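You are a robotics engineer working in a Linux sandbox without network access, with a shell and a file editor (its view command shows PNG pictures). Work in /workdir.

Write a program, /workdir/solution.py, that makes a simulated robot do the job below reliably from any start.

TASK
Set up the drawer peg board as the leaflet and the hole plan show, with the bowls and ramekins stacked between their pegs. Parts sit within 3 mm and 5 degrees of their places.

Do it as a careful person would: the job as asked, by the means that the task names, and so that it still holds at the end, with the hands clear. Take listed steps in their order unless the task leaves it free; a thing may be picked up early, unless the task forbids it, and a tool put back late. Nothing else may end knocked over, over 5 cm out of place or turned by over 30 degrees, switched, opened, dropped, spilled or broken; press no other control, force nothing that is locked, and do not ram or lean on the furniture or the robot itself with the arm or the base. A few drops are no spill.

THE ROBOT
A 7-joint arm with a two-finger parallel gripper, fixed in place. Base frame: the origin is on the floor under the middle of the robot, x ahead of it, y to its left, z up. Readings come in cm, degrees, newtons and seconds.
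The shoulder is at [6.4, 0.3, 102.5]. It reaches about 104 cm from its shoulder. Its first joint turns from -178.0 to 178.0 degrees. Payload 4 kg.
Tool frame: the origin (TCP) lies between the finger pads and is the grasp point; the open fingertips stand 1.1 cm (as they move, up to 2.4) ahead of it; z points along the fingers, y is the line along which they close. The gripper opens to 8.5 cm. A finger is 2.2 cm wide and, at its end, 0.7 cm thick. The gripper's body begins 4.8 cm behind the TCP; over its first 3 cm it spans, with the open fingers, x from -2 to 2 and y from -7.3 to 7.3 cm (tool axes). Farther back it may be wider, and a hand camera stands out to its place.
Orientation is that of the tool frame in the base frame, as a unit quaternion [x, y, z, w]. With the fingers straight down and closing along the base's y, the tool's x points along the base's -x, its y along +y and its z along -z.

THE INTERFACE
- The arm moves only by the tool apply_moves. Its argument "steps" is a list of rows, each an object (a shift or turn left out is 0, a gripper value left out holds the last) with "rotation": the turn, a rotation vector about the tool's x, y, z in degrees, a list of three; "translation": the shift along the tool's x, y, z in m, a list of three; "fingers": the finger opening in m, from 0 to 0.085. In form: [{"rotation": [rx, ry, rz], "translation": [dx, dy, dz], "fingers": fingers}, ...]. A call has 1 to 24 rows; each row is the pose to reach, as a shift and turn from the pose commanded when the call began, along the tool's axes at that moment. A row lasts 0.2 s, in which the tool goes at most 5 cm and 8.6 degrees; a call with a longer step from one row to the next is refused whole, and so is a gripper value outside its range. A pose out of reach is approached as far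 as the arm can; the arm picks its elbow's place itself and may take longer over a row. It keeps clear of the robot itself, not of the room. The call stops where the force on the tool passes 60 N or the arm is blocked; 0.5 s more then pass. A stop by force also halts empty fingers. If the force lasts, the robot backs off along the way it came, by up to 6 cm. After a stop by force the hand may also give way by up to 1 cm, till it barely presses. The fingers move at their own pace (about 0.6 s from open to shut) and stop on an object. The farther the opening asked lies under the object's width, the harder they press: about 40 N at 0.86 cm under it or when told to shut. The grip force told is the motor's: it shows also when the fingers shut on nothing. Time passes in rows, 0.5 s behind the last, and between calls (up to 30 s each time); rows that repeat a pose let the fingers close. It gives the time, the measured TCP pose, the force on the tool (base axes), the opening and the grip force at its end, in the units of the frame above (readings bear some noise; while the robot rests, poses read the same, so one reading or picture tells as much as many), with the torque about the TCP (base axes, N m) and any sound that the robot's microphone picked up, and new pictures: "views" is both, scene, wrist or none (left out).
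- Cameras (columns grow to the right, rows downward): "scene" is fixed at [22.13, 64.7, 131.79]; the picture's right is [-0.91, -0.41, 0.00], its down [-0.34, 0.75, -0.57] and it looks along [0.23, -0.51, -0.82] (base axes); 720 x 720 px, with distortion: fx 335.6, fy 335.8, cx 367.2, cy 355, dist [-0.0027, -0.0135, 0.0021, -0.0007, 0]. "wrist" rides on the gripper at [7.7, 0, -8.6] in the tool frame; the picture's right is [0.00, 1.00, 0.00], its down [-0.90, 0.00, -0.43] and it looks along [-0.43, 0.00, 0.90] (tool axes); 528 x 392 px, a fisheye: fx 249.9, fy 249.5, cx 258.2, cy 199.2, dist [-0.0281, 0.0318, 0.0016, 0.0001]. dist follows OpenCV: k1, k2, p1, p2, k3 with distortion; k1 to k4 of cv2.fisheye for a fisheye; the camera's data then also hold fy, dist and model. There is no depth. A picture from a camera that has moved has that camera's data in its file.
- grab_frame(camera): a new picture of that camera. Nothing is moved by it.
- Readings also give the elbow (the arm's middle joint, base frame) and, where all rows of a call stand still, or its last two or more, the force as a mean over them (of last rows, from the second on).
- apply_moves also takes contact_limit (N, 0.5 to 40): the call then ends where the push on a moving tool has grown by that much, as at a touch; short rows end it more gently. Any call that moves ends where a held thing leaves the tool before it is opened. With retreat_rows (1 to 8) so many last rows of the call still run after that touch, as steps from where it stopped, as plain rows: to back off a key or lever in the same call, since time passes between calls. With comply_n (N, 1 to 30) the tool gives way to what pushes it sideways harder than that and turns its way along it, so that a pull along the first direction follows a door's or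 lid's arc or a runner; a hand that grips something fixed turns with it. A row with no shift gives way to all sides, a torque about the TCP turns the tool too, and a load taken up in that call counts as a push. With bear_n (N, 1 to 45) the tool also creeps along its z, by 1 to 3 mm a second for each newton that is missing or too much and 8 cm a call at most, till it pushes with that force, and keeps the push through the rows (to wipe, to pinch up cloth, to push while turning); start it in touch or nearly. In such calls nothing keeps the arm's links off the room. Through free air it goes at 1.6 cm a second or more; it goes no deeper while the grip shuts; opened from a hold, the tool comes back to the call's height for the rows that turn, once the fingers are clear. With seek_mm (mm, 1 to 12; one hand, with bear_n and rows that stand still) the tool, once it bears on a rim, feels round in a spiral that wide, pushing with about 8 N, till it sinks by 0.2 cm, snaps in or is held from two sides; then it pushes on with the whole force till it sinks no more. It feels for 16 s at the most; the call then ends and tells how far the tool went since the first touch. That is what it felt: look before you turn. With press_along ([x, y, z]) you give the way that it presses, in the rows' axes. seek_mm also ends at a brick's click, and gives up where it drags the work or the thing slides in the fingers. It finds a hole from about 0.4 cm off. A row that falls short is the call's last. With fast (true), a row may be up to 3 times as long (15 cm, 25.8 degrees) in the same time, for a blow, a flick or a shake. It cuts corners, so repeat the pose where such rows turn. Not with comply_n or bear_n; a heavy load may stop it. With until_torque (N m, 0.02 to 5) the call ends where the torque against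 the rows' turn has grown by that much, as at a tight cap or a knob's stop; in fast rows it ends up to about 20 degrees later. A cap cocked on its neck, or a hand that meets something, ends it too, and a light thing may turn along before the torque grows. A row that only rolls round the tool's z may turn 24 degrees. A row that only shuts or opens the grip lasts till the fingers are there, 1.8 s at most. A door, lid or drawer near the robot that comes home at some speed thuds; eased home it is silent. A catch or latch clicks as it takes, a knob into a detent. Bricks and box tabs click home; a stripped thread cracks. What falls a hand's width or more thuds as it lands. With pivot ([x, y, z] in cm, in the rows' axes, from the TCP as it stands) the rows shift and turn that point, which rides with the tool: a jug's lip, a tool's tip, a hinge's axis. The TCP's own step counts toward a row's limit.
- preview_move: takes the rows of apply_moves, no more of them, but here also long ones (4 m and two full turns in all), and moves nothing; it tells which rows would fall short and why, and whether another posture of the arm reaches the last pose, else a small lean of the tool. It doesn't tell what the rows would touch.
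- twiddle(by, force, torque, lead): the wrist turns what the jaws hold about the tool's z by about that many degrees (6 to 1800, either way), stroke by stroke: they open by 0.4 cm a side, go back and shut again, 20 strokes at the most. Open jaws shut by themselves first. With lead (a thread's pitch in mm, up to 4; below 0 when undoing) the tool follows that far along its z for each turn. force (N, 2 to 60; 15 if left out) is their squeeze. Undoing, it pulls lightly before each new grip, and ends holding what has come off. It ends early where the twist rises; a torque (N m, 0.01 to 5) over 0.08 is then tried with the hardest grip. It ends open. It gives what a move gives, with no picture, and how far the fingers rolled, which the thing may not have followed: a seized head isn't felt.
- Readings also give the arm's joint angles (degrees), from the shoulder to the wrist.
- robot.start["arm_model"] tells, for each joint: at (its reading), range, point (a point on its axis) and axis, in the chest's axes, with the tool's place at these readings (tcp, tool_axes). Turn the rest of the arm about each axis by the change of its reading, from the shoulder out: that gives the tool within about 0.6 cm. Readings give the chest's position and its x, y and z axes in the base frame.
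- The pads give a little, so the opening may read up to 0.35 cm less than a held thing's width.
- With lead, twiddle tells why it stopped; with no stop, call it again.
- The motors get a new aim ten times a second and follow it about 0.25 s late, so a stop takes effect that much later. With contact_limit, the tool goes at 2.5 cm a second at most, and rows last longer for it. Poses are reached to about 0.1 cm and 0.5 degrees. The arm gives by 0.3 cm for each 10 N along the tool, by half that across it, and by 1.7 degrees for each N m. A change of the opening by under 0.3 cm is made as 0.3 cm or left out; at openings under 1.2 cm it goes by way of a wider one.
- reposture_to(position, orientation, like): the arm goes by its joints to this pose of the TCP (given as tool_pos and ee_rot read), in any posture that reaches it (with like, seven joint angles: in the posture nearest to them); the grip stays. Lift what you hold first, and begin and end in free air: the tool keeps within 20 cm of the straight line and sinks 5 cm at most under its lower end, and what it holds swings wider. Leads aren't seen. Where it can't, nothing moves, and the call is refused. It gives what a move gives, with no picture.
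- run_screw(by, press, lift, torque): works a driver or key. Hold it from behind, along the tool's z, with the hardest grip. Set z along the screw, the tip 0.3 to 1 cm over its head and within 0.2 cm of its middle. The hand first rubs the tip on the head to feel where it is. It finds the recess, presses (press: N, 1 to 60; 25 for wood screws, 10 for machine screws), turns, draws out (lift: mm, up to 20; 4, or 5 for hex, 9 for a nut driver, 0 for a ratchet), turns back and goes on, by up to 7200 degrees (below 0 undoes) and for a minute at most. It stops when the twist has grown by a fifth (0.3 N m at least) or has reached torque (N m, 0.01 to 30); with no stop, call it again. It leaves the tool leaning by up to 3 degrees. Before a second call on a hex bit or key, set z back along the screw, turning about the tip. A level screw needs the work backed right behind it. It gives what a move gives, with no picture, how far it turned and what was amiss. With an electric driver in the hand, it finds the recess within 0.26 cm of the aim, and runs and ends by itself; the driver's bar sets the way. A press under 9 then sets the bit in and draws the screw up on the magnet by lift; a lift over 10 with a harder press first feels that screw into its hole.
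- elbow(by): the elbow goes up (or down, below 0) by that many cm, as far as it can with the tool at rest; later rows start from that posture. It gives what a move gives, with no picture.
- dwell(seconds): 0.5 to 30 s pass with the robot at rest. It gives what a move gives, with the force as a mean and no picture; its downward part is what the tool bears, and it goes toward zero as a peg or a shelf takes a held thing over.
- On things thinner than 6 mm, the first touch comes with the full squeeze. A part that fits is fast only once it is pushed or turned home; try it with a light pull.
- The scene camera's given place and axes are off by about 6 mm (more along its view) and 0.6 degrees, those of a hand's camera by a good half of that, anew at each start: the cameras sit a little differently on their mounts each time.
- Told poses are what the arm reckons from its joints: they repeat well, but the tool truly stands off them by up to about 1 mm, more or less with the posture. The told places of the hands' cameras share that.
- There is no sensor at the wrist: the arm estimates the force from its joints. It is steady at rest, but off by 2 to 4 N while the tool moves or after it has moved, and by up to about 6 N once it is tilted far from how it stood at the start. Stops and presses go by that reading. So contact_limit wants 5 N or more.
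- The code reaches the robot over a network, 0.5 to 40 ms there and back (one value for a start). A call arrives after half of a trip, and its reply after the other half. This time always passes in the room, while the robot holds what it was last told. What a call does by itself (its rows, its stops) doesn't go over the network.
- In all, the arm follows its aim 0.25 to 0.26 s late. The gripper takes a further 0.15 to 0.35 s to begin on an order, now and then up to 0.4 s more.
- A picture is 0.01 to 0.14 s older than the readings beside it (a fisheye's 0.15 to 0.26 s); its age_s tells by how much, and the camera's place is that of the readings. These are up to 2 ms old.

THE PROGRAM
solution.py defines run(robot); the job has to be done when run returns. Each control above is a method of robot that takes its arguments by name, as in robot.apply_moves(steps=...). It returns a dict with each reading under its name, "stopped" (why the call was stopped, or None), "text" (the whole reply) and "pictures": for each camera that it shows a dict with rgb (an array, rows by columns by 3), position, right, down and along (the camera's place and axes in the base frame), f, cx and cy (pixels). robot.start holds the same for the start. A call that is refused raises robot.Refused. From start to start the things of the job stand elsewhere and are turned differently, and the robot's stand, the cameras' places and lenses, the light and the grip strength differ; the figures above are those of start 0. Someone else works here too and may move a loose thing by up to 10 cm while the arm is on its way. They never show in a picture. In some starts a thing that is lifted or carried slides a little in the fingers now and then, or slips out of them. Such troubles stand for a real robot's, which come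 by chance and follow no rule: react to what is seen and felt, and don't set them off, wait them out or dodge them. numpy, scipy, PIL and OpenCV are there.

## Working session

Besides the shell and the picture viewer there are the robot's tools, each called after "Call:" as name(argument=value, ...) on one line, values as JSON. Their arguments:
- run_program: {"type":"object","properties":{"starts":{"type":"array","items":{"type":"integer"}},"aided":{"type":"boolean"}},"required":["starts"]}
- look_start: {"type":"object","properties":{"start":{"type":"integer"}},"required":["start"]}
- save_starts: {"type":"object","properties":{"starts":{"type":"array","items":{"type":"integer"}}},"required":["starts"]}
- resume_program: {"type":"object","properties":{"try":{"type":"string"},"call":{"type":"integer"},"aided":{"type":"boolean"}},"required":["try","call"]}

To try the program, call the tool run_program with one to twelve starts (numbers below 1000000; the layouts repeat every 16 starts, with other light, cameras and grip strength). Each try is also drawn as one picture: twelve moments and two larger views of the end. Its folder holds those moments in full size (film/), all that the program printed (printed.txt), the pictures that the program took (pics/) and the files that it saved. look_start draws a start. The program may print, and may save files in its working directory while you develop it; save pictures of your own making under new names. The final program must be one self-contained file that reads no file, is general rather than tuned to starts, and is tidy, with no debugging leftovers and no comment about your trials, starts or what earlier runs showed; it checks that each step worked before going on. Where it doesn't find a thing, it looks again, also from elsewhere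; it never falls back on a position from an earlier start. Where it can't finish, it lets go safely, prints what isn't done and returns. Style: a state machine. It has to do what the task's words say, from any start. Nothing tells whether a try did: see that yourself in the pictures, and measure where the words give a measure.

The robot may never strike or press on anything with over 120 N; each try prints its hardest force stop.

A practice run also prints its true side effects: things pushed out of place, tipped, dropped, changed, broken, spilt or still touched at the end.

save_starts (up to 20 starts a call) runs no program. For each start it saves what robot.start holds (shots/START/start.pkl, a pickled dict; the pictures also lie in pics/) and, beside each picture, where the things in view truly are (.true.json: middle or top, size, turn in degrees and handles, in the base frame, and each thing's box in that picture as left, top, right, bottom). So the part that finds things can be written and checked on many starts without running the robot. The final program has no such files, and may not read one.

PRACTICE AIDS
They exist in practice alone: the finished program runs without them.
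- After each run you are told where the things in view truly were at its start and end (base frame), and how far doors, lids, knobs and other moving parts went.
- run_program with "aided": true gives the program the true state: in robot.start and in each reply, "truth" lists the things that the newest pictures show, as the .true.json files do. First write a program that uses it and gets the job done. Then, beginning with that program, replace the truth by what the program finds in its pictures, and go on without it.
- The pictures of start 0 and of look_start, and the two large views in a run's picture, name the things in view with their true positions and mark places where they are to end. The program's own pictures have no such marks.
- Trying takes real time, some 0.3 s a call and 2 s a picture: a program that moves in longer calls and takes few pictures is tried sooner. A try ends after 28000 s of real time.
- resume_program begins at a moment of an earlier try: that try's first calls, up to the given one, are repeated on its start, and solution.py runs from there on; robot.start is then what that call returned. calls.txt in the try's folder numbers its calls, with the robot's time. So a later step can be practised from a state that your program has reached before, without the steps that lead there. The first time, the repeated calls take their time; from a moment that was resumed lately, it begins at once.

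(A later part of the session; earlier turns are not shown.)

```bash
cd /workdir; cat src/80_job.py
```

```text
class State(Enum):
    FIND_BOARD = auto()
    CALIBRATE = auto()
    SURVEY = auto()
    CHOOSE = auto()
    EXAMINE = auto()
    APPROACH = auto()
    RAKE = auto()
    GRASP = auto()
    CARRY = auto()
    LOCATE = auto()
    PROBE = auto()
    INSERT = auto()
    SET_DOWN = auto()
    RELEASE = auto()
    CHECK_PEG = auto()
    CHECK_DISH = auto()
    NUDGE = auto()
    RECOVER = auto()
    GIVE_UP = auto()
    LET_GO = auto()
    PARK = auto()
    DONE = auto()


HELD_OPENING = {PEG: (1.5, 2.4), BLUE: (0.2, 0.66), TEAL: (0.2, 0.66), RAMEKIN: (4.8, 5.9)}
CALIBRATION_STOPS = [((0, -3, 22), 0, 20, 0), ((4, -3, 14), 90, 0, 0), ((0, -3, 14), 0, 0, 25), ((-4, -3, 14), -90, 0, 0),
                     ((0, -3, 14), 0, 0, -25), ((-26, -10, 23), 0, 10, 0), ((24, -10, 23), 0, 10, 0)]
SURVEY_STOPS = [(-11, -15, 0), (-38, -17, 10), (-33, -6, 30), (0, -4, 35), (31, -6, 30), (33, -12, 10), (11, -15, 0)]
SEARCH_STOPS = [(16, -9), (10, 1), (4, -10), (-4, 0), (-10, -10), (-17, -2)]
PECKS = 0.13 * np.array([(0, 0), (0, 0), (0, 0), (1, 0), (-1, 0), (0, 1), (0, -1), (2, 0), (-2, 0)])
SLANTED_PECKS = 0.18 * np.array([(0, 0), (1, 0), (-1, 0), (2, 0), (-2, 0), (0.5, 0.8), (0.5, -0.8), (3, 0), (4, 0)])
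MOST_SETBACKS = 40
MOST_MISSES = {PEG: len(PECKS), BLUE: 3, TEAL: 3, RAMEKIN: 3}
MOST_NUDGES = 4
NEST_DROP = 0.5
NUDGE_FROM = 0.15


class Job:
    """The state machine. Each state is the method of its name, and returns the next state."""

    def __init__(self, robot):
        self.robot = robot
        self.arm = Arm(robot)
        self.room = self.planner = None
        self.mount, self.grey = np.zeros(6), np.ones(3)
        self.slot = self.goal = self.part = self.held = self.stance = None
        self.examined, self.close_views = [], []
        self.checked, self.nudges = {}, Counter()
        self.report = []  # dbg
        self.surveyed = self.trusted = self.probed = self.located = False
        self.surveys = self.fruitless = self.setbacks = self.misses = 0

    def run(self):
        state = State.FIND_BOARD
        while state is not State.DONE:
            self.robot.tag = state.name; dbg("##", state.name, (self.slot[0].name, self.slot[1]) if self.slot else "")  # dbg
            try:
                state = getattr(self, state.name.lower())()
            except (Halted, self.robot.Refused) as trouble:
                say("   halted:", trouble)  # dbg
                after = {State.GIVE_UP: State.LET_GO, State.LET_GO: State.PARK, State.PARK: State.DONE}
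                state = after.get(state) or self.setback(State.RECOVER)

    def setback(self, state):
        """Counts a step that did not work, and gives up when there have been too many."""
        self.setbacks += 1
        say("   setback", self.robot.tag, self.slot and (self.slot[0].name, self.slot[1]), "->", state.name, "call", len(self.robot.log) - 1)  # dbg
        return state if self.setbacks <= MOST_SETBACKS else State.GIVE_UP

    def missed(self, state):
        """Counts a failed attempt with the part in hand; after too many, that part is laid aside."""
        self.misses += 1
        return self.setback(state)

    # Looking and moving

    def view(self):
        arm = self.arm
        return paint(mask_hand(View(arm.reply["pictures"]["wrist"], self.mount), arm.position, arm.axes, arm.opening), self.grey)

    def home(self):
        outward = self.arm.azimuth(self.room.board.centre)
        return np.array([*(self.arm.shoulder + 42 * turn("z", outward)[:, 0])[:2], self.room.table + 32]), hand_axes(outward)

    def straighten(self):
        """Goes to the home pose, in the posture with the elbow up."""
        arm, (position, axes) = self.arm, self.home()
        path = self.planner.path(position, axes, self.held)
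        if arm.can_follow(path):
            arm.go(*path)
        elif arm.aim[2] < position[2] - 4:
            inward = unit((position - arm.aim) * [1, 1, 0])
            arm.go(path[0], (np.array([*(arm.aim + 6 * inward)[:2], position[2] - 4]), arm.aim_axes))
        if arm.flipped():
            arm.go((position, axes))
            arm.unflip()
        arm.repose(position, axes)

    def travel(self, position, axes):
        """Goes to a pose clear of everything, and gives the view from there."""
        arm = self.arm
        path = self.planner.path(position, axes, self.held)
        if arm.flipped() or not arm.can_follow(path):
            self.straighten()
            path = self.planner.path(position, axes, self.held)
            if not arm.can_follow(path):
                raise Halted("the pose is out of reach")
        arm.go(*path, picture=True)
        return self.view()

    def look_from(self, position, axes):
        self.arm.go((position, axes), picture=True)
        return self.view()

    def holds(self):
        low, high = HELD_OPENING[self.held.kind]
        return low < self.arm.opening < high

    def load(self):
        return self.held.carried(self.arm.position, self.arm.axes)

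    def track_board(self, *views):
        """Measures the board anew; tells whether it is still about where it was."""
        room = self.room
        views = [without(view, room.parts() + ([self.load()] if self.held else [])) for view in views]
        sights = [(view, *measure_holes(view, room.board)) for view in views]
        holes = np.concatenate([holes for _, holes, _ in sights])
        expected = sum(view.at(view.clear, room.board.point(DOTS))[1].sum() for view in views)
        if len(holes) >= 6 and np.ptp(GRID[holes], axis=0)[:2].min() > 0:
            _, board, misfit = fit_mount(sights, room.board, self.mount)
            dbg("   board", len(holes), expected, board.centre - room.board.centre, board.yaw - room.board.yaw, misfit)  # dbg
            if misfit > 1.0 or flat_distance(board.centre, room.board.centre) > 0.5:
                return False
            if len(holes) >= 12:
                room.board = board
        return len(holes) >= 0.3 * expected - 2

    def locate_board(self, views):
        """Finds the board again in views from above, wherever it has got to; tells whether it did."""
        room = self.room
        boards = [room.board] + [found[0] for view in views if (found := find_board(view, room.board.centre, 32, 12))]
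        sights = [[(view, *measure_holes(view, board)) for view in views] for board in boards]
        counts = [sum(len(holes) for _, holes, _ in seen) for seen in sights]
        best = 0 if max(counts) <= counts[0] + len(views) else int(np.argmax(counts))
        if counts[best] < 15:
            return False
        _, room.board, misfit = fit_mount(sights[best], boards[best], self.mount)
        return misfit < 1.5

    def slanted(self):
        """Whether the camera sees the held peg from the side, rather than along its length."""
        return abs(self.held.up[0]) > 0.45

    def measure_peg(self, view):
        """Measures how the held peg has moved in the fingers; tells whether it could be seen.

        From the side a picture shows the peg's slide but hardly its swing; along its length it is the other way round.
        """
        arm, load, slanted = self.arm, self.load(), self.slanted()
        grip = arm.position + 1.2 * arm.axes[:, 2]
        steps = np.linspace(-1, 1, 57)[:, None]
        slide, swing = (1.4, 0.0) if slanted else (0.0, 14.0)
        turns = Rotation.from_rotvec(np.radians(swing) * steps * arm.axes[:, 1])
        tops, ups = grip + turns.apply(load.top - grip) + slide * steps * load.up, turns.apply(load.up)
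        best = (peg_clearness(view, tops, ups) - 0.056 * np.abs(steps[:, 0])).argmax()
        frame = np.column_stack([np.cross(arm.axes[:, 1], -load.up), arm.axes[:, 1], -load.up])
        fitted = fit_part([view], Part(PEG, tops[best], ups[best]), (0, 0.1, slide / 5, 1, swing / 5, 0), frame, grip, 0.2)
        dbg("   load", (fitted.top - load.top) @ arm.axes, np.degrees(np.cross(load.up, fitted.up)) @ arm.axes, fitted.shares, "top", fitted.top, "lean", fitted.lean, truth_near(arm.reply, fitted))  # dbg
        if fitted.share > 0.45:
            self.held = fitted.within(arm.position, arm.axes)
        return fitted.share > 0.45

    def measure_dish(self, view):
        """Measures how far the held dish has slid down between the pads. A bowl droops as it slides."""
        arm, load = self.arm, self.load()
        view = without(view, [part for part in self.room.parts() if part.kind is load.kind])
        if load.kind is RAMEKIN:
            fitted = fit_part([view], load, (0, 0, 0.5, 0, 0, 0))
        else:
            pivot = pinch_point(self.held, -self.held.top * [0, 1, 0]) - 5.7 * unit(self.held.top * [0, 1, 0])
            fitted = fit_part([view], load, (0, 0, 0, 2, 0, 0), arm.axes, arm.position + arm.axes @ pivot)
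        dbg("   load", (fitted.top - load.top), fitted.shares, "top", fitted.top, "lean", fitted.lean, truth_near(arm.reply, fitted))  # dbg
        if fitted.share > 0.4 and fitted.top[2] < load.top[2] - 0.15:
            say("   slid", self.slot[0].name, round(load.top[2] - fitted.top[2], 2), len(self.robot.log) - 1)  # dbg
            self.held = fitted.within(arm.position, arm.axes)

    def find_again(self, view):
        """The chosen part as this view shows it, near where it was; or None."""
        part, axes = self.part, self.room.board.axes
        if part.lean > 10:
            self.close_views.append(view)
            views = [without(view, self.others()) for view in self.close_views]
            fitted = fit_part(views[-1:], fit_fallen(views, part, self.room), (0.2, 0.2, 0, 0, 0, 0))
            return fitted if fitted.share > 0.4 else None
        if part.kind is PEG:
            guesses = standing_pegs(view, part.top, axes, (1.7, 1.7))
        else:
            guesses = [fit_part([view], Part(part.kind, part.top), LEVEL)]
            if guesses[0].share < 0.6:
                others = [other for other in self.others() if other.kind is part.kind]
                guesses = [dish for dish in upright_dishes(view, part.kind, part.top, axes, (12, 12))
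                           if all(flat_distance(dish.top, other.top) > part.kind.radius for other in others)]
        guesses = [guess for guess in guesses if guess.share > 0.55]
        return min(guesses, key=lambda guess: flat_distance(guess.top, part.top), default=None)

    def others(self):
        return [part for part in self.room.parts() if part is not self.part]

    def update_part(self, part):
        self.room.loose = [other for other in self.room.loose if other is not self.part] + [part]
        if any(other is self.part for other in self.examined):
            self.examined.append(part)
        self.part = part

    def destination(self, part):
        """The place for which this part is wanted now; None if it is only in the way."""
        return self.room.place_of(*self.slot) if part.kind is self.slot[0] else None

    def plan_grasp(self):
        """A grasp of the chosen part that leads to its place, or else to a rest from which that can be reached."""
        place = self.destination(self.part)
        grasp = place and self.planner.direct(self.part, place)
        if grasp:
            return grasp
        for goal, grasp in product((place, None), self.planner.grasps(self.part, direct=False)[:3]):
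            if self.planner.relay(self.part.within(grasp.position, grasp.axes), grasp.axes, goal, self.part):
                return grasp
        return None

    def push_pin(self, spot):
        """Brings the held peg's pin over a spot on the board and pushes it down; tells how deep it got.

        A firm touch swings the peg in the fingers. Where the camera would not see that, the touch is made gently.
        """
        arm, tip = self.arm, self.held.foot - PIN * self.held.up

        def offset():
            return arm.position + arm.axes @ tip - spot

        touched = arm.bring(tip, spot + 1.0 * UP, 8)
        for height in (0.4, 0.25):
            touched = touched or arm.bring(tip, spot + height * UP, 8, 0.15)
            if np.hypot(*offset()[:2]) < 0.06:
                break
        before = offset()  # dbg
        if self.slanted() and not touched:
            touched = arm.feel(-(0.45 + offset()[2]) * UP, 7, 0.05)
        if not touched:
            arm.feel(-(PIN + 0.35 + offset()[2]) * UP, 10, 0.15)
        dbg("   insert from", before, "to", offset(), touched)  # dbg
        return -offset()[2]

    def draw_pin(self, depth):
        """Lifts the pin off the solid board. The depth at which it met the board tells how the peg has slid."""
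        self.held = Part(PEG, self.held.top + min(depth - 0.03, 0.25) * self.held.up, self.held.up)
        self.arm.shift(2.5 * UP, step=1.0)

    # States

    def find_board(self):
        """Finds the board in the scene camera, if need be with the arm out of the way, or in the hand's camera."""
        arm = self.arm
        ahead = np.array([40.0, 20.0, arm.shoulder[2] - 27])
        arm.shift(max(6.0, arm.shoulder[2] + 4 - arm.aim[2]) * UP)
        for outward in (None, -20, 20, 60, 90):
            if outward is None:
                pictures = self.robot.grab_frame(camera="scene")["pictures"]
            else:
                arm.repose(arm.shoulder + turn("z", outward) @ [44, 0, 6], hand_axes(outward, 25))
                arm.go((arm.aim, arm.aim_axes), picture=True)
                pictures = {**self.robot.grab_frame(camera="scene")["pictures"], **arm.reply["pictures"]}
            for picture in pictures.values():
                found = find_board(View(picture), ahead, 75)
                if found:
                    self.room = Room(found[0])
                    camera = arm.reply.get("pictures", {}).get("wrist") or self.robot.grab_frame(camera="wrist")["pictures"]["wrist"]
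                    self.planner = Planner(arm, self.room, (camera["position"] - arm.position) @ arm.axes)
                    return State.CALIBRATE
        return State.GIVE_UP

    def calibrate(self):
        """Looks at the board's holes from many sides, to learn how the hand's camera really sits."""
        arm, board = self.arm, self.room.board
        arm.fingers = WIDE
        arm.repose(*self.home())
        views, most = [], 0
        for local, facing, pitch, roll in CALIBRATION_STOPS:
            position = board.point(local)
            axes = hand_axes(arm.azimuth(position) + facing, pitch, roll)
            while arm.joints_for(position, axes) is None and flat_distance(position, arm.shoulder) > 40:
                position = position - unit((position - arm.shoulder) * [1, 1, 0])
            views.append(self.look_from(position, axes))
            found = find_board(views[-1], board.centre, 30)
            if found and found[1] > most:
                board, most = found
            if not most:
                return self.setback(State.FIND_BOARD)
        for _ in range(2):
            sights = [(view, *measure_holes(view, board)) for view in views]
            if sum(len(holes) >= 10 for _, holes, _ in sights) < 5:
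< truncated lines 305-418 >
...KE if self.stance.rake.any() else State.GRASP
            if arm.feel(self.stance.position - 3.5 * self.stance.way - arm.aim, 8):
                self.planner.failed.append(self.stance)
                break
            view = self.look_from(arm.aim, arm.aim_axes)
        arm.go((hover, self.stance.axes), step=2.0)
        return self.setback(State.CHOOSE if part else State.SURVEY)

    def rake(self):
        """Rolls a lying peg, between the open fingers, away from the step against which it lies."""
        arm, stance = self.arm, self.stance
        if any(arm.bring(np.zeros(3), stop, 7, 0.2) for stop in self.planner.raking_stops(stance)):
            self.planner.failed.append(stance._replace(position=stance.position + stance.rake))
            arm.go((self.planner.hover(stance._replace(position=arm.aim)), stance.axes), step=2.0)
            return self.setback(State.SURVEY)
        self.update_part(Part(PEG, self.part.top + stance.rake, self.part.up))
        self.stance = stance._replace(position=stance.position + stance.rake, rake=np.zeros(3))
        say("   raked", stance.rake @ self.room.board.axes)  # dbg
        return State.GRASP

    def grasp(self):
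        """Feels its way round the part, shuts the fingers, lifts it and measures how it sits."""
        arm, stance, room = self.arm, self.stance, self.room
        touched = np.linalg.norm(stance.position - arm.aim) > 4.2 and arm.feel(stance.position - 3.7 * stance.way - arm.aim, 8)
        touched = touched or arm.bring(np.zeros(3), stance.position, 8)
        if not touched or np.linalg.norm(arm.position - stance.position) < 0.35:
            self.held = centred(self.part.within(arm.position, arm.axes))
            arm.grip(0.0)
        if self.held is None or not self.holds():
            self.held = None
            self.planner.failed.append(stance)
            arm.grip(stance.opening)
            arm.go((stance.position - 3 * stance.way, stance.axes), (self.planner.hover(stance), stance.axes))
            return self.setback(State.SURVEY)
        room.loose = [part for part in room.loose if part is not self.part]
        self.goal, self.misses, self.located, self.probed = None, 0, False, self.part.lean < 45
        self.trusted = self.part.kind is PEG or self.part.lean < 4 and self.part.foot[2] < room.board.centre[2] + 0.2
        arm.shift(1.5 * (self.part.up if self.part.lean < 45 else UP), step=1.0)
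        arm.go((self.planner.hover(stance._replace(position=arm.aim), self.held), arm.aim_axes))
        return State.CARRY

    def carry(self):
        """Takes the part above its place. One that cannot go there as it is held is taken above a rest instead."""
        arm, room, planner = self.arm, self.room, self.planner
        place = self.destination(self.held)
        self.goal, self.stance = None, place and planner.placing(self.held, place, arm.aim_axes)
        if not self.stance or not self.trusted or self.misses >= MOST_MISSES[place.kind]:
            self.goal = place and planner.relay(self.held, arm.aim_axes, place) or planner.relay(self.held, arm.aim_axes, None)
        if not self.stance and not self.goal:
            self.goal = self.part
        if self.goal:
            self.stance = planner.placing(self.held, self.goal, arm.aim_axes)
            say("   relay to", room.board.local(self.goal.middle))  # dbg
        if not self.stance:
            return State.GIVE_UP
        view = self.travel(planner.hover(self.stance, self.held), self.stance.axes)
        if self.goal is None and not self.track_board(view) and not self.located:
            return self.setback(State.LOCATE)
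        if self.held.kind is PEG:
            self.measure_peg(view)
            return State.SET_DOWN if self.goal else State.INSERT if self.probed else State.PROBE
        self.measure_dish(view)
        if self.trusted and self.goal is None and self.held.kind in BOWLS and pinch_depth(self.held) < PINCH_DEPTH - 0.5:
            self.trusted = False
            return self.setback(State.CARRY)
        return State.SET_DOWN

    def locate(self):
        """With a part in hand: looks for the board from above, when it did not show where it was."""
        room = self.room
        views = [without(self.travel(*self.planner.vantage(room.board.point([u, -10, 36]), 0)), [self.load()]) for u in (-8, 8)]
        self.located = self.locate_board(views)
        return State.CARRY if self.located else self.setback(State.LOCATE)

    def probe(self):
        """Taps a peg that has lain on the solid board beside its hole; the height tells whether the pin is at that end."""
        arm, room = self.arm, self.room
        stance = self.planner.stance_for(self.held, room.place_of(*self.slot), arm.aim_axes)
        cloud = np.concatenate([self.planner.hand(arm.opening), self.held.surface()]) @ stance.axes.T + stance.position + PIN * UP
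        spot = room.board.hole(self.slot[1]) + max(circle(UP, 8), key=lambda way: room.clearance(cloud + way))
        arm.go((arm.aim, stance.axes))
        depth = self.push_pin(spot)
        say("   probed", round(depth, 2))  # dbg
        self.probed = True
        if depth < PIN / 2:
            self.draw_pin(depth)
            return State.INSERT
        self.held = self.held.inverted()
        arm.go((self.planner.hover(stance, self.held), stance.axes), step=2.0)
        return self.setback(State.CARRY)

    def insert(self):
        """Looks at peg and hole from close by, lines the pin up and pushes it home."""
        arm, planner = self.arm, self.planner
        for _ in range(3):
            stance = planner.stance_for(self.held, self.room.place_of(*self.slot), arm.aim_axes)
            if flat_distance(stance.position, arm.aim) > 1.0:
                arm.go((planner.hover(stance, self.held), stance.axes))
            view = self.look_from(stance.position + 4.2 * UP, stance.axes)
            if not self.track_board(view) and not self.located:
                arm.go((planner.hover(stance, self.held), stance.axes))
                return self.setback(State.LOCATE)
            if self.measure_peg(view) and self.load().lean < 1.5:
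                break
        beside = unit(arm.axes[:, 1] * [1, 1, 0])
        peck = (SLANTED_PECKS if self.slanted() else PECKS)[self.misses % len(PECKS)] @ [np.cross(UP, beside), beside]
        depth = self.push_pin(self.room.board.hole(self.slot[1]) + peck)
        if self.slanted() and depth > PIN / 2: say("   in at peck", self.misses, "pitch", round(np.degrees(np.arcsin(-self.held.up[0]))))  # dbg
        if depth > PIN / 2:
            return State.RELEASE
        say("   miss depth", round(depth, 2))  # dbg
        self.draw_pin(depth)
        self.located = False
        return self.missed(State.CARRY if self.misses + 1 == MOST_MISSES[PEG] else State.INSERT)

    def set_down(self):
        """Lowers a dish on its stack, or any part on its rest, until it is borne.

        In a nest the outer finger would meet the lower bowl's lip first. There the bowl is let go a little above its
        seat, and a little beyond it, since it swings toward the hand as it sinks.
        """
        arm, planner, held = self.arm, self.planner, self.held
        goal = self.goal or self.room.place_of(*self.slot)
        self.stance = stance = planner.stance_for(held, goal, arm.aim_axes)
        lower = self.checked.get((held.kind, self.slot[1] - 1)) if self.goal is None else None
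        aim = goal.top - 0.1 * UP
        if lower and held.kind in BOWLS:
            drop = max(0.15, NEST_DROP - 1.9 * (PINCH_DEPTH - pinch_depth(held)))
            aim = goal.top + drop * (UP + 0.59 * unit(stance.way * [1, 1, 0]))
        elif lower:
            aim = aim + self.misses / 2 * (lower.top - goal.top) * [1, 1, 0]
        arm.go((planner.hover(stance, held), stance.axes))
        touched = arm.bring(held.top, goal.top + 2.2 * UP, 7)
        for height in (0.9, 0.4, 0.0):
            touched = touched or arm.bring(held.top, aim + height * UP, 6, 0.15)
        gap = self.load().top - aim
        dbg("   set down at", gap @ self.room.board.axes, touched, "way", unit(stance.way * [1, 1, 1e-6]) @ self.room.board.axes)  # dbg
        if gap[2] < (0.45 if lower else 1.0) or self.misses > MOST_MISSES[held.kind] + 2:
            return State.RELEASE
        if gap[2] > 1.0:
            self.planner.failed.append(stance)
        arm.go((planner.hover(stance, held), stance.axes), step=2.0)
        return self.missed(State.CARRY)

    def release(self):
        """Lets go and draws back."""
        arm, room, (kind, slot) = self.arm, self.room, self.slot
        part = self.goal or room.place_of(kind, slot)
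        stance = self.planner.stance_for(self.held, part, arm.aim_axes)._replace(position=arm.position)
        self.held = None
        arm.grip(stance.opening)
        arm.shift(-3 * stance.way, step=1.2)
        if self.goal:
            room.loose.append(part)
        elif kind is PEG:
            room.seated.add(slot)
        else:
            room.stacked[kind] += 1
        hover = self.planner.hover(stance)
        arm.go((np.array([*hover[:2], max(hover[2], part.top[2] + 5.5)]), arm.aim_axes), picture=kind is PEG)
        if self.goal:
            return self.setback(State.SURVEY if self.misses else State.CHOOSE)
        return State.CHECK_PEG if kind is PEG else State.CHECK_DISH

    def check_peg(self):
        """Makes sure that the peg stands upright and all the way down in its hole."""
        place = self.room.place_of(*self.slot)
        seen = fit_part([self.view()], place, (0.3, 0.3, 0.3, 1, 1, 0))
        dbg("   placed", self.slot[1], (seen.top - place.top) @ self.room.board.axes, seen.lean, seen.shares.mean(0), truth_near(self.arm.reply, seen))  # dbg
        if seen.share < 0.5 or np.linalg.norm(seen.top - place.top) > 0.5:
            return self.setback(State.SURVEY)
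        return State.CHOOSE

    def check_dish(self):
        """Measures the top dish of a stack from two sides. It is nudged if a little off, and taken again if cocked."""
        room, (kind, level) = self.room, self.slot
        above = np.array([*room.place_of(kind, level).top[:2], room.ceiling() + 14.5])
        views = [self.travel(*self.planner.vantage(above, 15, aside)) for aside in (-5, 5)]
        self.track_board(*views)
        place = room.place_of(kind, level)
        taller = [part for part in room.parts() if part.top[2] > place.top[2] + 1.0]
        seen = fit_part([without(view, taller) for view in views], place, (0.7, 0.7, 0.5, 0, 0, 0))
        dbg("   placed", level, (seen.top - place.top) @ room.board.axes, seen.shares.mean(0), truth_near(self.arm.reply, seen))  # dbg
        self.report.append(f"{kind.name[0]}{level}:" + ",".join(f"{100 * x:.0f}" for x in (seen.top - place.top) @ room.board.axes))  # dbg
        if seen.share < 0.5 and not self.surveyed or abs(seen.top[2] - place.top[2]) > 0.8 and not self.surveyed:
            return self.setback(State.SURVEY)
        off = flat_distance(seen.top, place.top)
        if seen.share < 0.5 or seen.top[2] - place.top[2] > 0.25 or off > 0.8:
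            room.stacked[kind] -= 1
            room.loose.append(seen)
            return self.setback(State.CHOOSE)
        self.part = Part(kind, [*seen.top[:2], place.top[2]])
        if off > (0.26 if kind is RAMEKIN and level else NUDGE_FROM) and self.nudges[self.slot] < MOST_NUDGES:
            return State.NUDGE
        self.checked[self.slot] = self.part
        return State.CHOOSE

    def nudge(self):
        """Pushes the top dish of a stack toward its place, with one pad against the rim."""
        arm = self.arm
        self.nudges[self.slot] += 1
        plan = self.planner.nudge(self.part, self.room.place_of(*self.slot), 0.05 * (self.nudges[self.slot] - 1))
        if plan is None:
            self.nudges[self.slot] = MOST_NUDGES
            return self.setback(State.CHECK_DISH)
        self.stance, push = plan
        arm.fingers = self.stance.opening
        self.travel(self.planner.hover(self.stance), self.stance.axes)
        tcp = np.zeros(3)
        touched = arm.bring(tcp, self.stance.position + 1.0 * UP, 7) or arm.bring(tcp, self.stance.position, 7, 0.25)
        for _ in range(3):
            short = (self.stance.position + push - arm.position) @ unit(push)
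            if not touched and short > 0.03:
                touched = arm.feel(0.85 * short * unit(push), 7, 0.08)
        dbg("   nudged", push @ self.room.board.axes, "short", (self.stance.position + push - arm.position) @ unit(push), touched)  # dbg
        arm.go((self.stance.position, self.stance.axes), (self.planner.hover(self.stance), self.stance.axes), step=1.5)
        if touched:
            self.planner.failed.append(self.stance)
        return State.CHECK_DISH

    def recover(self):
        """After a move that was cut short: rises, and goes on with the part in hand or with a new survey."""
        arm = self.arm
        if self.room is None:
            return State.FIND_BOARD
        slipped = self.held and not self.holds()
        if slipped:
            self.held = None
        elif self.stance:
            self.planner.failed.append(self.stance)
        self.stance = None
        here = Stance(arm.aim, arm.aim_axes, max(arm.opening, 0.0), -UP)
        arm.go((self.planner.hover(here, self.held), arm.aim_axes), step=2.0)
        if not slipped:
            self.straighten()
        if self.held:
            self.misses += 1
            return State.CARRY
        return State.SURVEY if self.surveys else State.CALIBRATE

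    def give_up(self):
        """Takes what the hand still holds above a free spot."""
        if not self.held or not self.holds():
            self.held = None
            return State.PARK
        rest = self.planner.relay(self.held, self.arm.aim_axes, None)
        if rest:
            stance = self.planner.placing(self.held, rest, self.arm.aim_axes)
            self.travel(self.planner.hover(stance, self.held), stance.axes)
        return State.LET_GO

    def let_go(self):
        """Lowers the held part until something bears it, and opens the fingers."""
        arm = self.arm
        arm.feel((self.room.table - self.load().surface()[:, 2].min()) * UP, 6)
        arm.grip(LET_GO[self.held.kind])
        self.held = None
        arm.shift(10 * UP, step=2.0)
        return State.PARK

    def park(self):
        """Takes the hand out of the way and tells how the job stands."""
        if self.room is None:
            print("Not done: the peg board was not found.")
            return State.DONE
        for k in range(0, len(self.report), 10): say(*self.report[k:k + 10])  # dbg
        undone = [f"peg in {slot}" if kind is PEG else f"{kind.name} {slot + 1}" for kind, slot in self.room.missing()]
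        print("Not done: " + ", ".join(undone) + "." if undone else "The peg board is set up.")
        self.arm.go(*self.planner.path(*self.home(), self.held))
        return State.DONE


def run(robot):
    Job(robot).run()
```

```bash
cd /workdir; sed -n 300,422p src/80_job.py
```

```text
            if not most:
                return self.setback(State.FIND_BOARD)
        for _ in range(2):
            sights = [(view, *measure_holes(view, board)) for view in views]
            if sum(len(holes) >= 10 for _, holes, _ in sights) < 5:
                return self.setback(State.FIND_BOARD)
            self.mount, board, misfit = fit_mount(sights, board)
        dbg("cal", np.degrees(self.mount[:3]), self.mount[3:], misfit); dbg("MOUNT", self.mount.tolist(), board.centre.tolist(), [board.yaw])  # dbg
        if misfit > 0.7:
            return self.setback(State.CALIBRATE)
        self.room.board, self.grey = board, table_grey(views[0], board)
        return State.SURVEY

    def survey(self):
        """Looks over the whole table, each time from slightly other places, and takes stock."""
        arm, room = self.arm, self.room
        arm.fingers = WIDE
        jitter = [(0, 0, 0), (6, 4, -3), (-6, -3, -3), (0, 7, 2)][self.surveys % 4]
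        self.surveys += 1
        views, raised = [], []
        for u, v, pitch in SURVEY_STOPS:
            point = room.board.point(np.add([u, v, 33], jitter))
            views.append(self.travel(*self.planner.vantage(point, pitch, -2.5 * (pitch > 5))))
            if pitch > 5:
                views.append(self.look_from(arm.aim + 5 * arm.aim_axes[:, 1], arm.aim_axes))
                raised.append(raised_points(*views[-2:], room.table))
        if not self.locate_board(best_views(views, Part(BLUE, room.board.centre))):
            return self.setback(State.SURVEY)
        take_stock(views, room)
        in_rack = [part for part in room.loose if part.kind is PEG and room.plate().beside(part.top) > 0]
        if room.rack is None and len(in_rack) >= 3:
            room.note_rack(in_rack)
        room.note_clutter(np.concatenate(raised))
        if room.ground is None:
            room.note_bounds(arm.shoulder)
            room.backdrop, _ = brown_map([without(view, room.parts()) for view in views], room.raster)
        elif room.lost_pegs() > 0:
            views += [self.travel(*self.planner.vantage(room.board.point(np.add([u, v, 27], jitter)), 15)) for u, v in SEARCH_STOPS]
            for search in (leaning_pegs, fallen_pegs):
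                room.loose += search(views, room)[:room.lost_pegs()]
        self.surveyed, self.checked = True, {}
        dbg("survey: seated", len(room.seated), "stacked", list(room.stacked.values()), "loose", "".join(p.kind.name[0].upper() if p.lean < 30 else p.kind.name[0] for p in room.loose))  # dbg
        for p in room.loose: dbg("    ", p.kind.name, room.board.local(p.top), round(p.lean), p.shares.mean(1))  # dbg
        return State.CHOOSE

    def choose(self):
        """Picks the next step of the leaflet and a part for it, fallen ones first; or else a part that is in the way.

        Work ends only on a survey that finds nothing to do.
        """
        room = self.room
        for kind, count in room.stacked.items():
            if count and (kind, count - 1) not in self.checked:
                self.slot = kind, count - 1
                return State.CHECK_DISH
        missing = room.missing()
        if not missing:
            return State.PARK if self.surveyed else State.SURVEY
        holes = [slot for slot in missing if slot[0] is PEG]
        self.slot = holes[self.fruitless % len(holes)] if holes else missing[0]
        place = room.place_of(*self.slot)
        origin = place.top if place.kind is PEG else self.arm.shoulder
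        parts = sorted(room.loose, key=lambda part: (not room.on_board(part), part.lean < 10, flat_distance(part.top, origin)))
        in_the_way = [part for part in parts if part.distance(place.surface()).min() < 0.3]
        wanted = [part for part in parts if part.kind is place.kind]
        crowded = np.concatenate([part.surface() for part in [place, *wanted] if part is place or part.lean > 10])
        hindering = [part for part in parts if part.kind is not place.kind and part.distance(crowded).min() < 5
                     and (part.kind is not PEG or part.lean > 10)]
        for self.part in in_the_way or room.covering(room.loose) + wanted + hindering:
            if self.part.lean > 10 and not any(other is self.part for other in self.examined):
                return State.EXAMINE
            self.stance = self.plan_grasp()
            if self.stance:
                self.fruitless = 0
                return State.APPROACH
        self.fruitless += 1
        return self.setback(State.SURVEY) if self.fruitless < 5 else State.GIVE_UP

    def examine(self):
        """Looks closely, from two sides, at a part that has fallen."""
        room, part, self.arm.fingers = self.room, self.part, WIDE
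        above = np.array([*part.middle[:2], room.ceiling() + 14])
        above += np.clip(beyond(room.airspace, above) + 7, 0, 12) * unit((room.board.point([0, -12, 0]) - above) * [1, 1, 0])
        self.close_views = [self.travel(*self.planner.vantage(above, 20, aside)) for aside in (-5, 5)]
        views = [without(view, self.others()) for view in self.close_views]
        if part.kind is PEG and part.lean > 45:
            part = settle_lying(views, part.middle, heading(part.up))
            ways = [fit_fallen(views, way, room) for way in (part, part.inverted())]
            marks = [np.nansum([pin_contrast(view, way) for view in self.close_views]) + 2 * way.shares[:, :2].mean() for way in ways]
            part = ways[int(np.argmax(marks))]
            dbg("   ends", marks, [w.shares.mean(0) for w in ways], [[pin_contrast(v, w) for v in self.close_views] for w in ways])  # dbg
        else:
            part = fit_fallen(views, part, room)
        say("   examined", self.room.board.local(part.middle), round(part.lean), round(heading(-part.up) - self.room.board.yaw), part.share, truth_near(self.arm.reply, part))  # dbg
        if part.share < 0.5:
            room.phantoms.append(self.part.middle)
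            room.loose = [other for other in room.loose if other is not self.part]
            return self.setback(State.CHOOSE)
        self.examined.append(self.part)
        self.update_part(part)
        return State.CHOOSE

    def approach(self):
        """Goes above the part and then close to it, and makes sure at both places that it has not moved."""
        arm, hover = self.arm, self.planner.hover(self.stance)
        arm.fingers, self.surveyed = self.stance.opening, False
        view = self.travel(hover, self.stance.axes)
        while True:
            part = self.find_again(view)
            moved = part and part.top - self.part.top
            dbg("   found", moved, part and (part.shares.mean(1), part.top, truth_near(arm.reply, part)))  # dbg
            if part:
                self.update_part(part)
            if part is None or np.linalg.norm(moved) > 0.7:
                say("   moved", self.slot[0].name, moved)  # dbg
                break
            self.stance = self.stance._replace(position=self.stance.position + moved)
            if np.linalg.norm(self.stance.position - arm.aim) < 7:
                return State.RAKE if self.stance.rake.any() else State.GRASP
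            if arm.feel(self.stance.position - 3.5 * self.stance.way - arm.aim, 8):
                self.planner.failed.append(self.stance)
                break
            view = self.look_from(arm.aim, arm.aim_axes)
```

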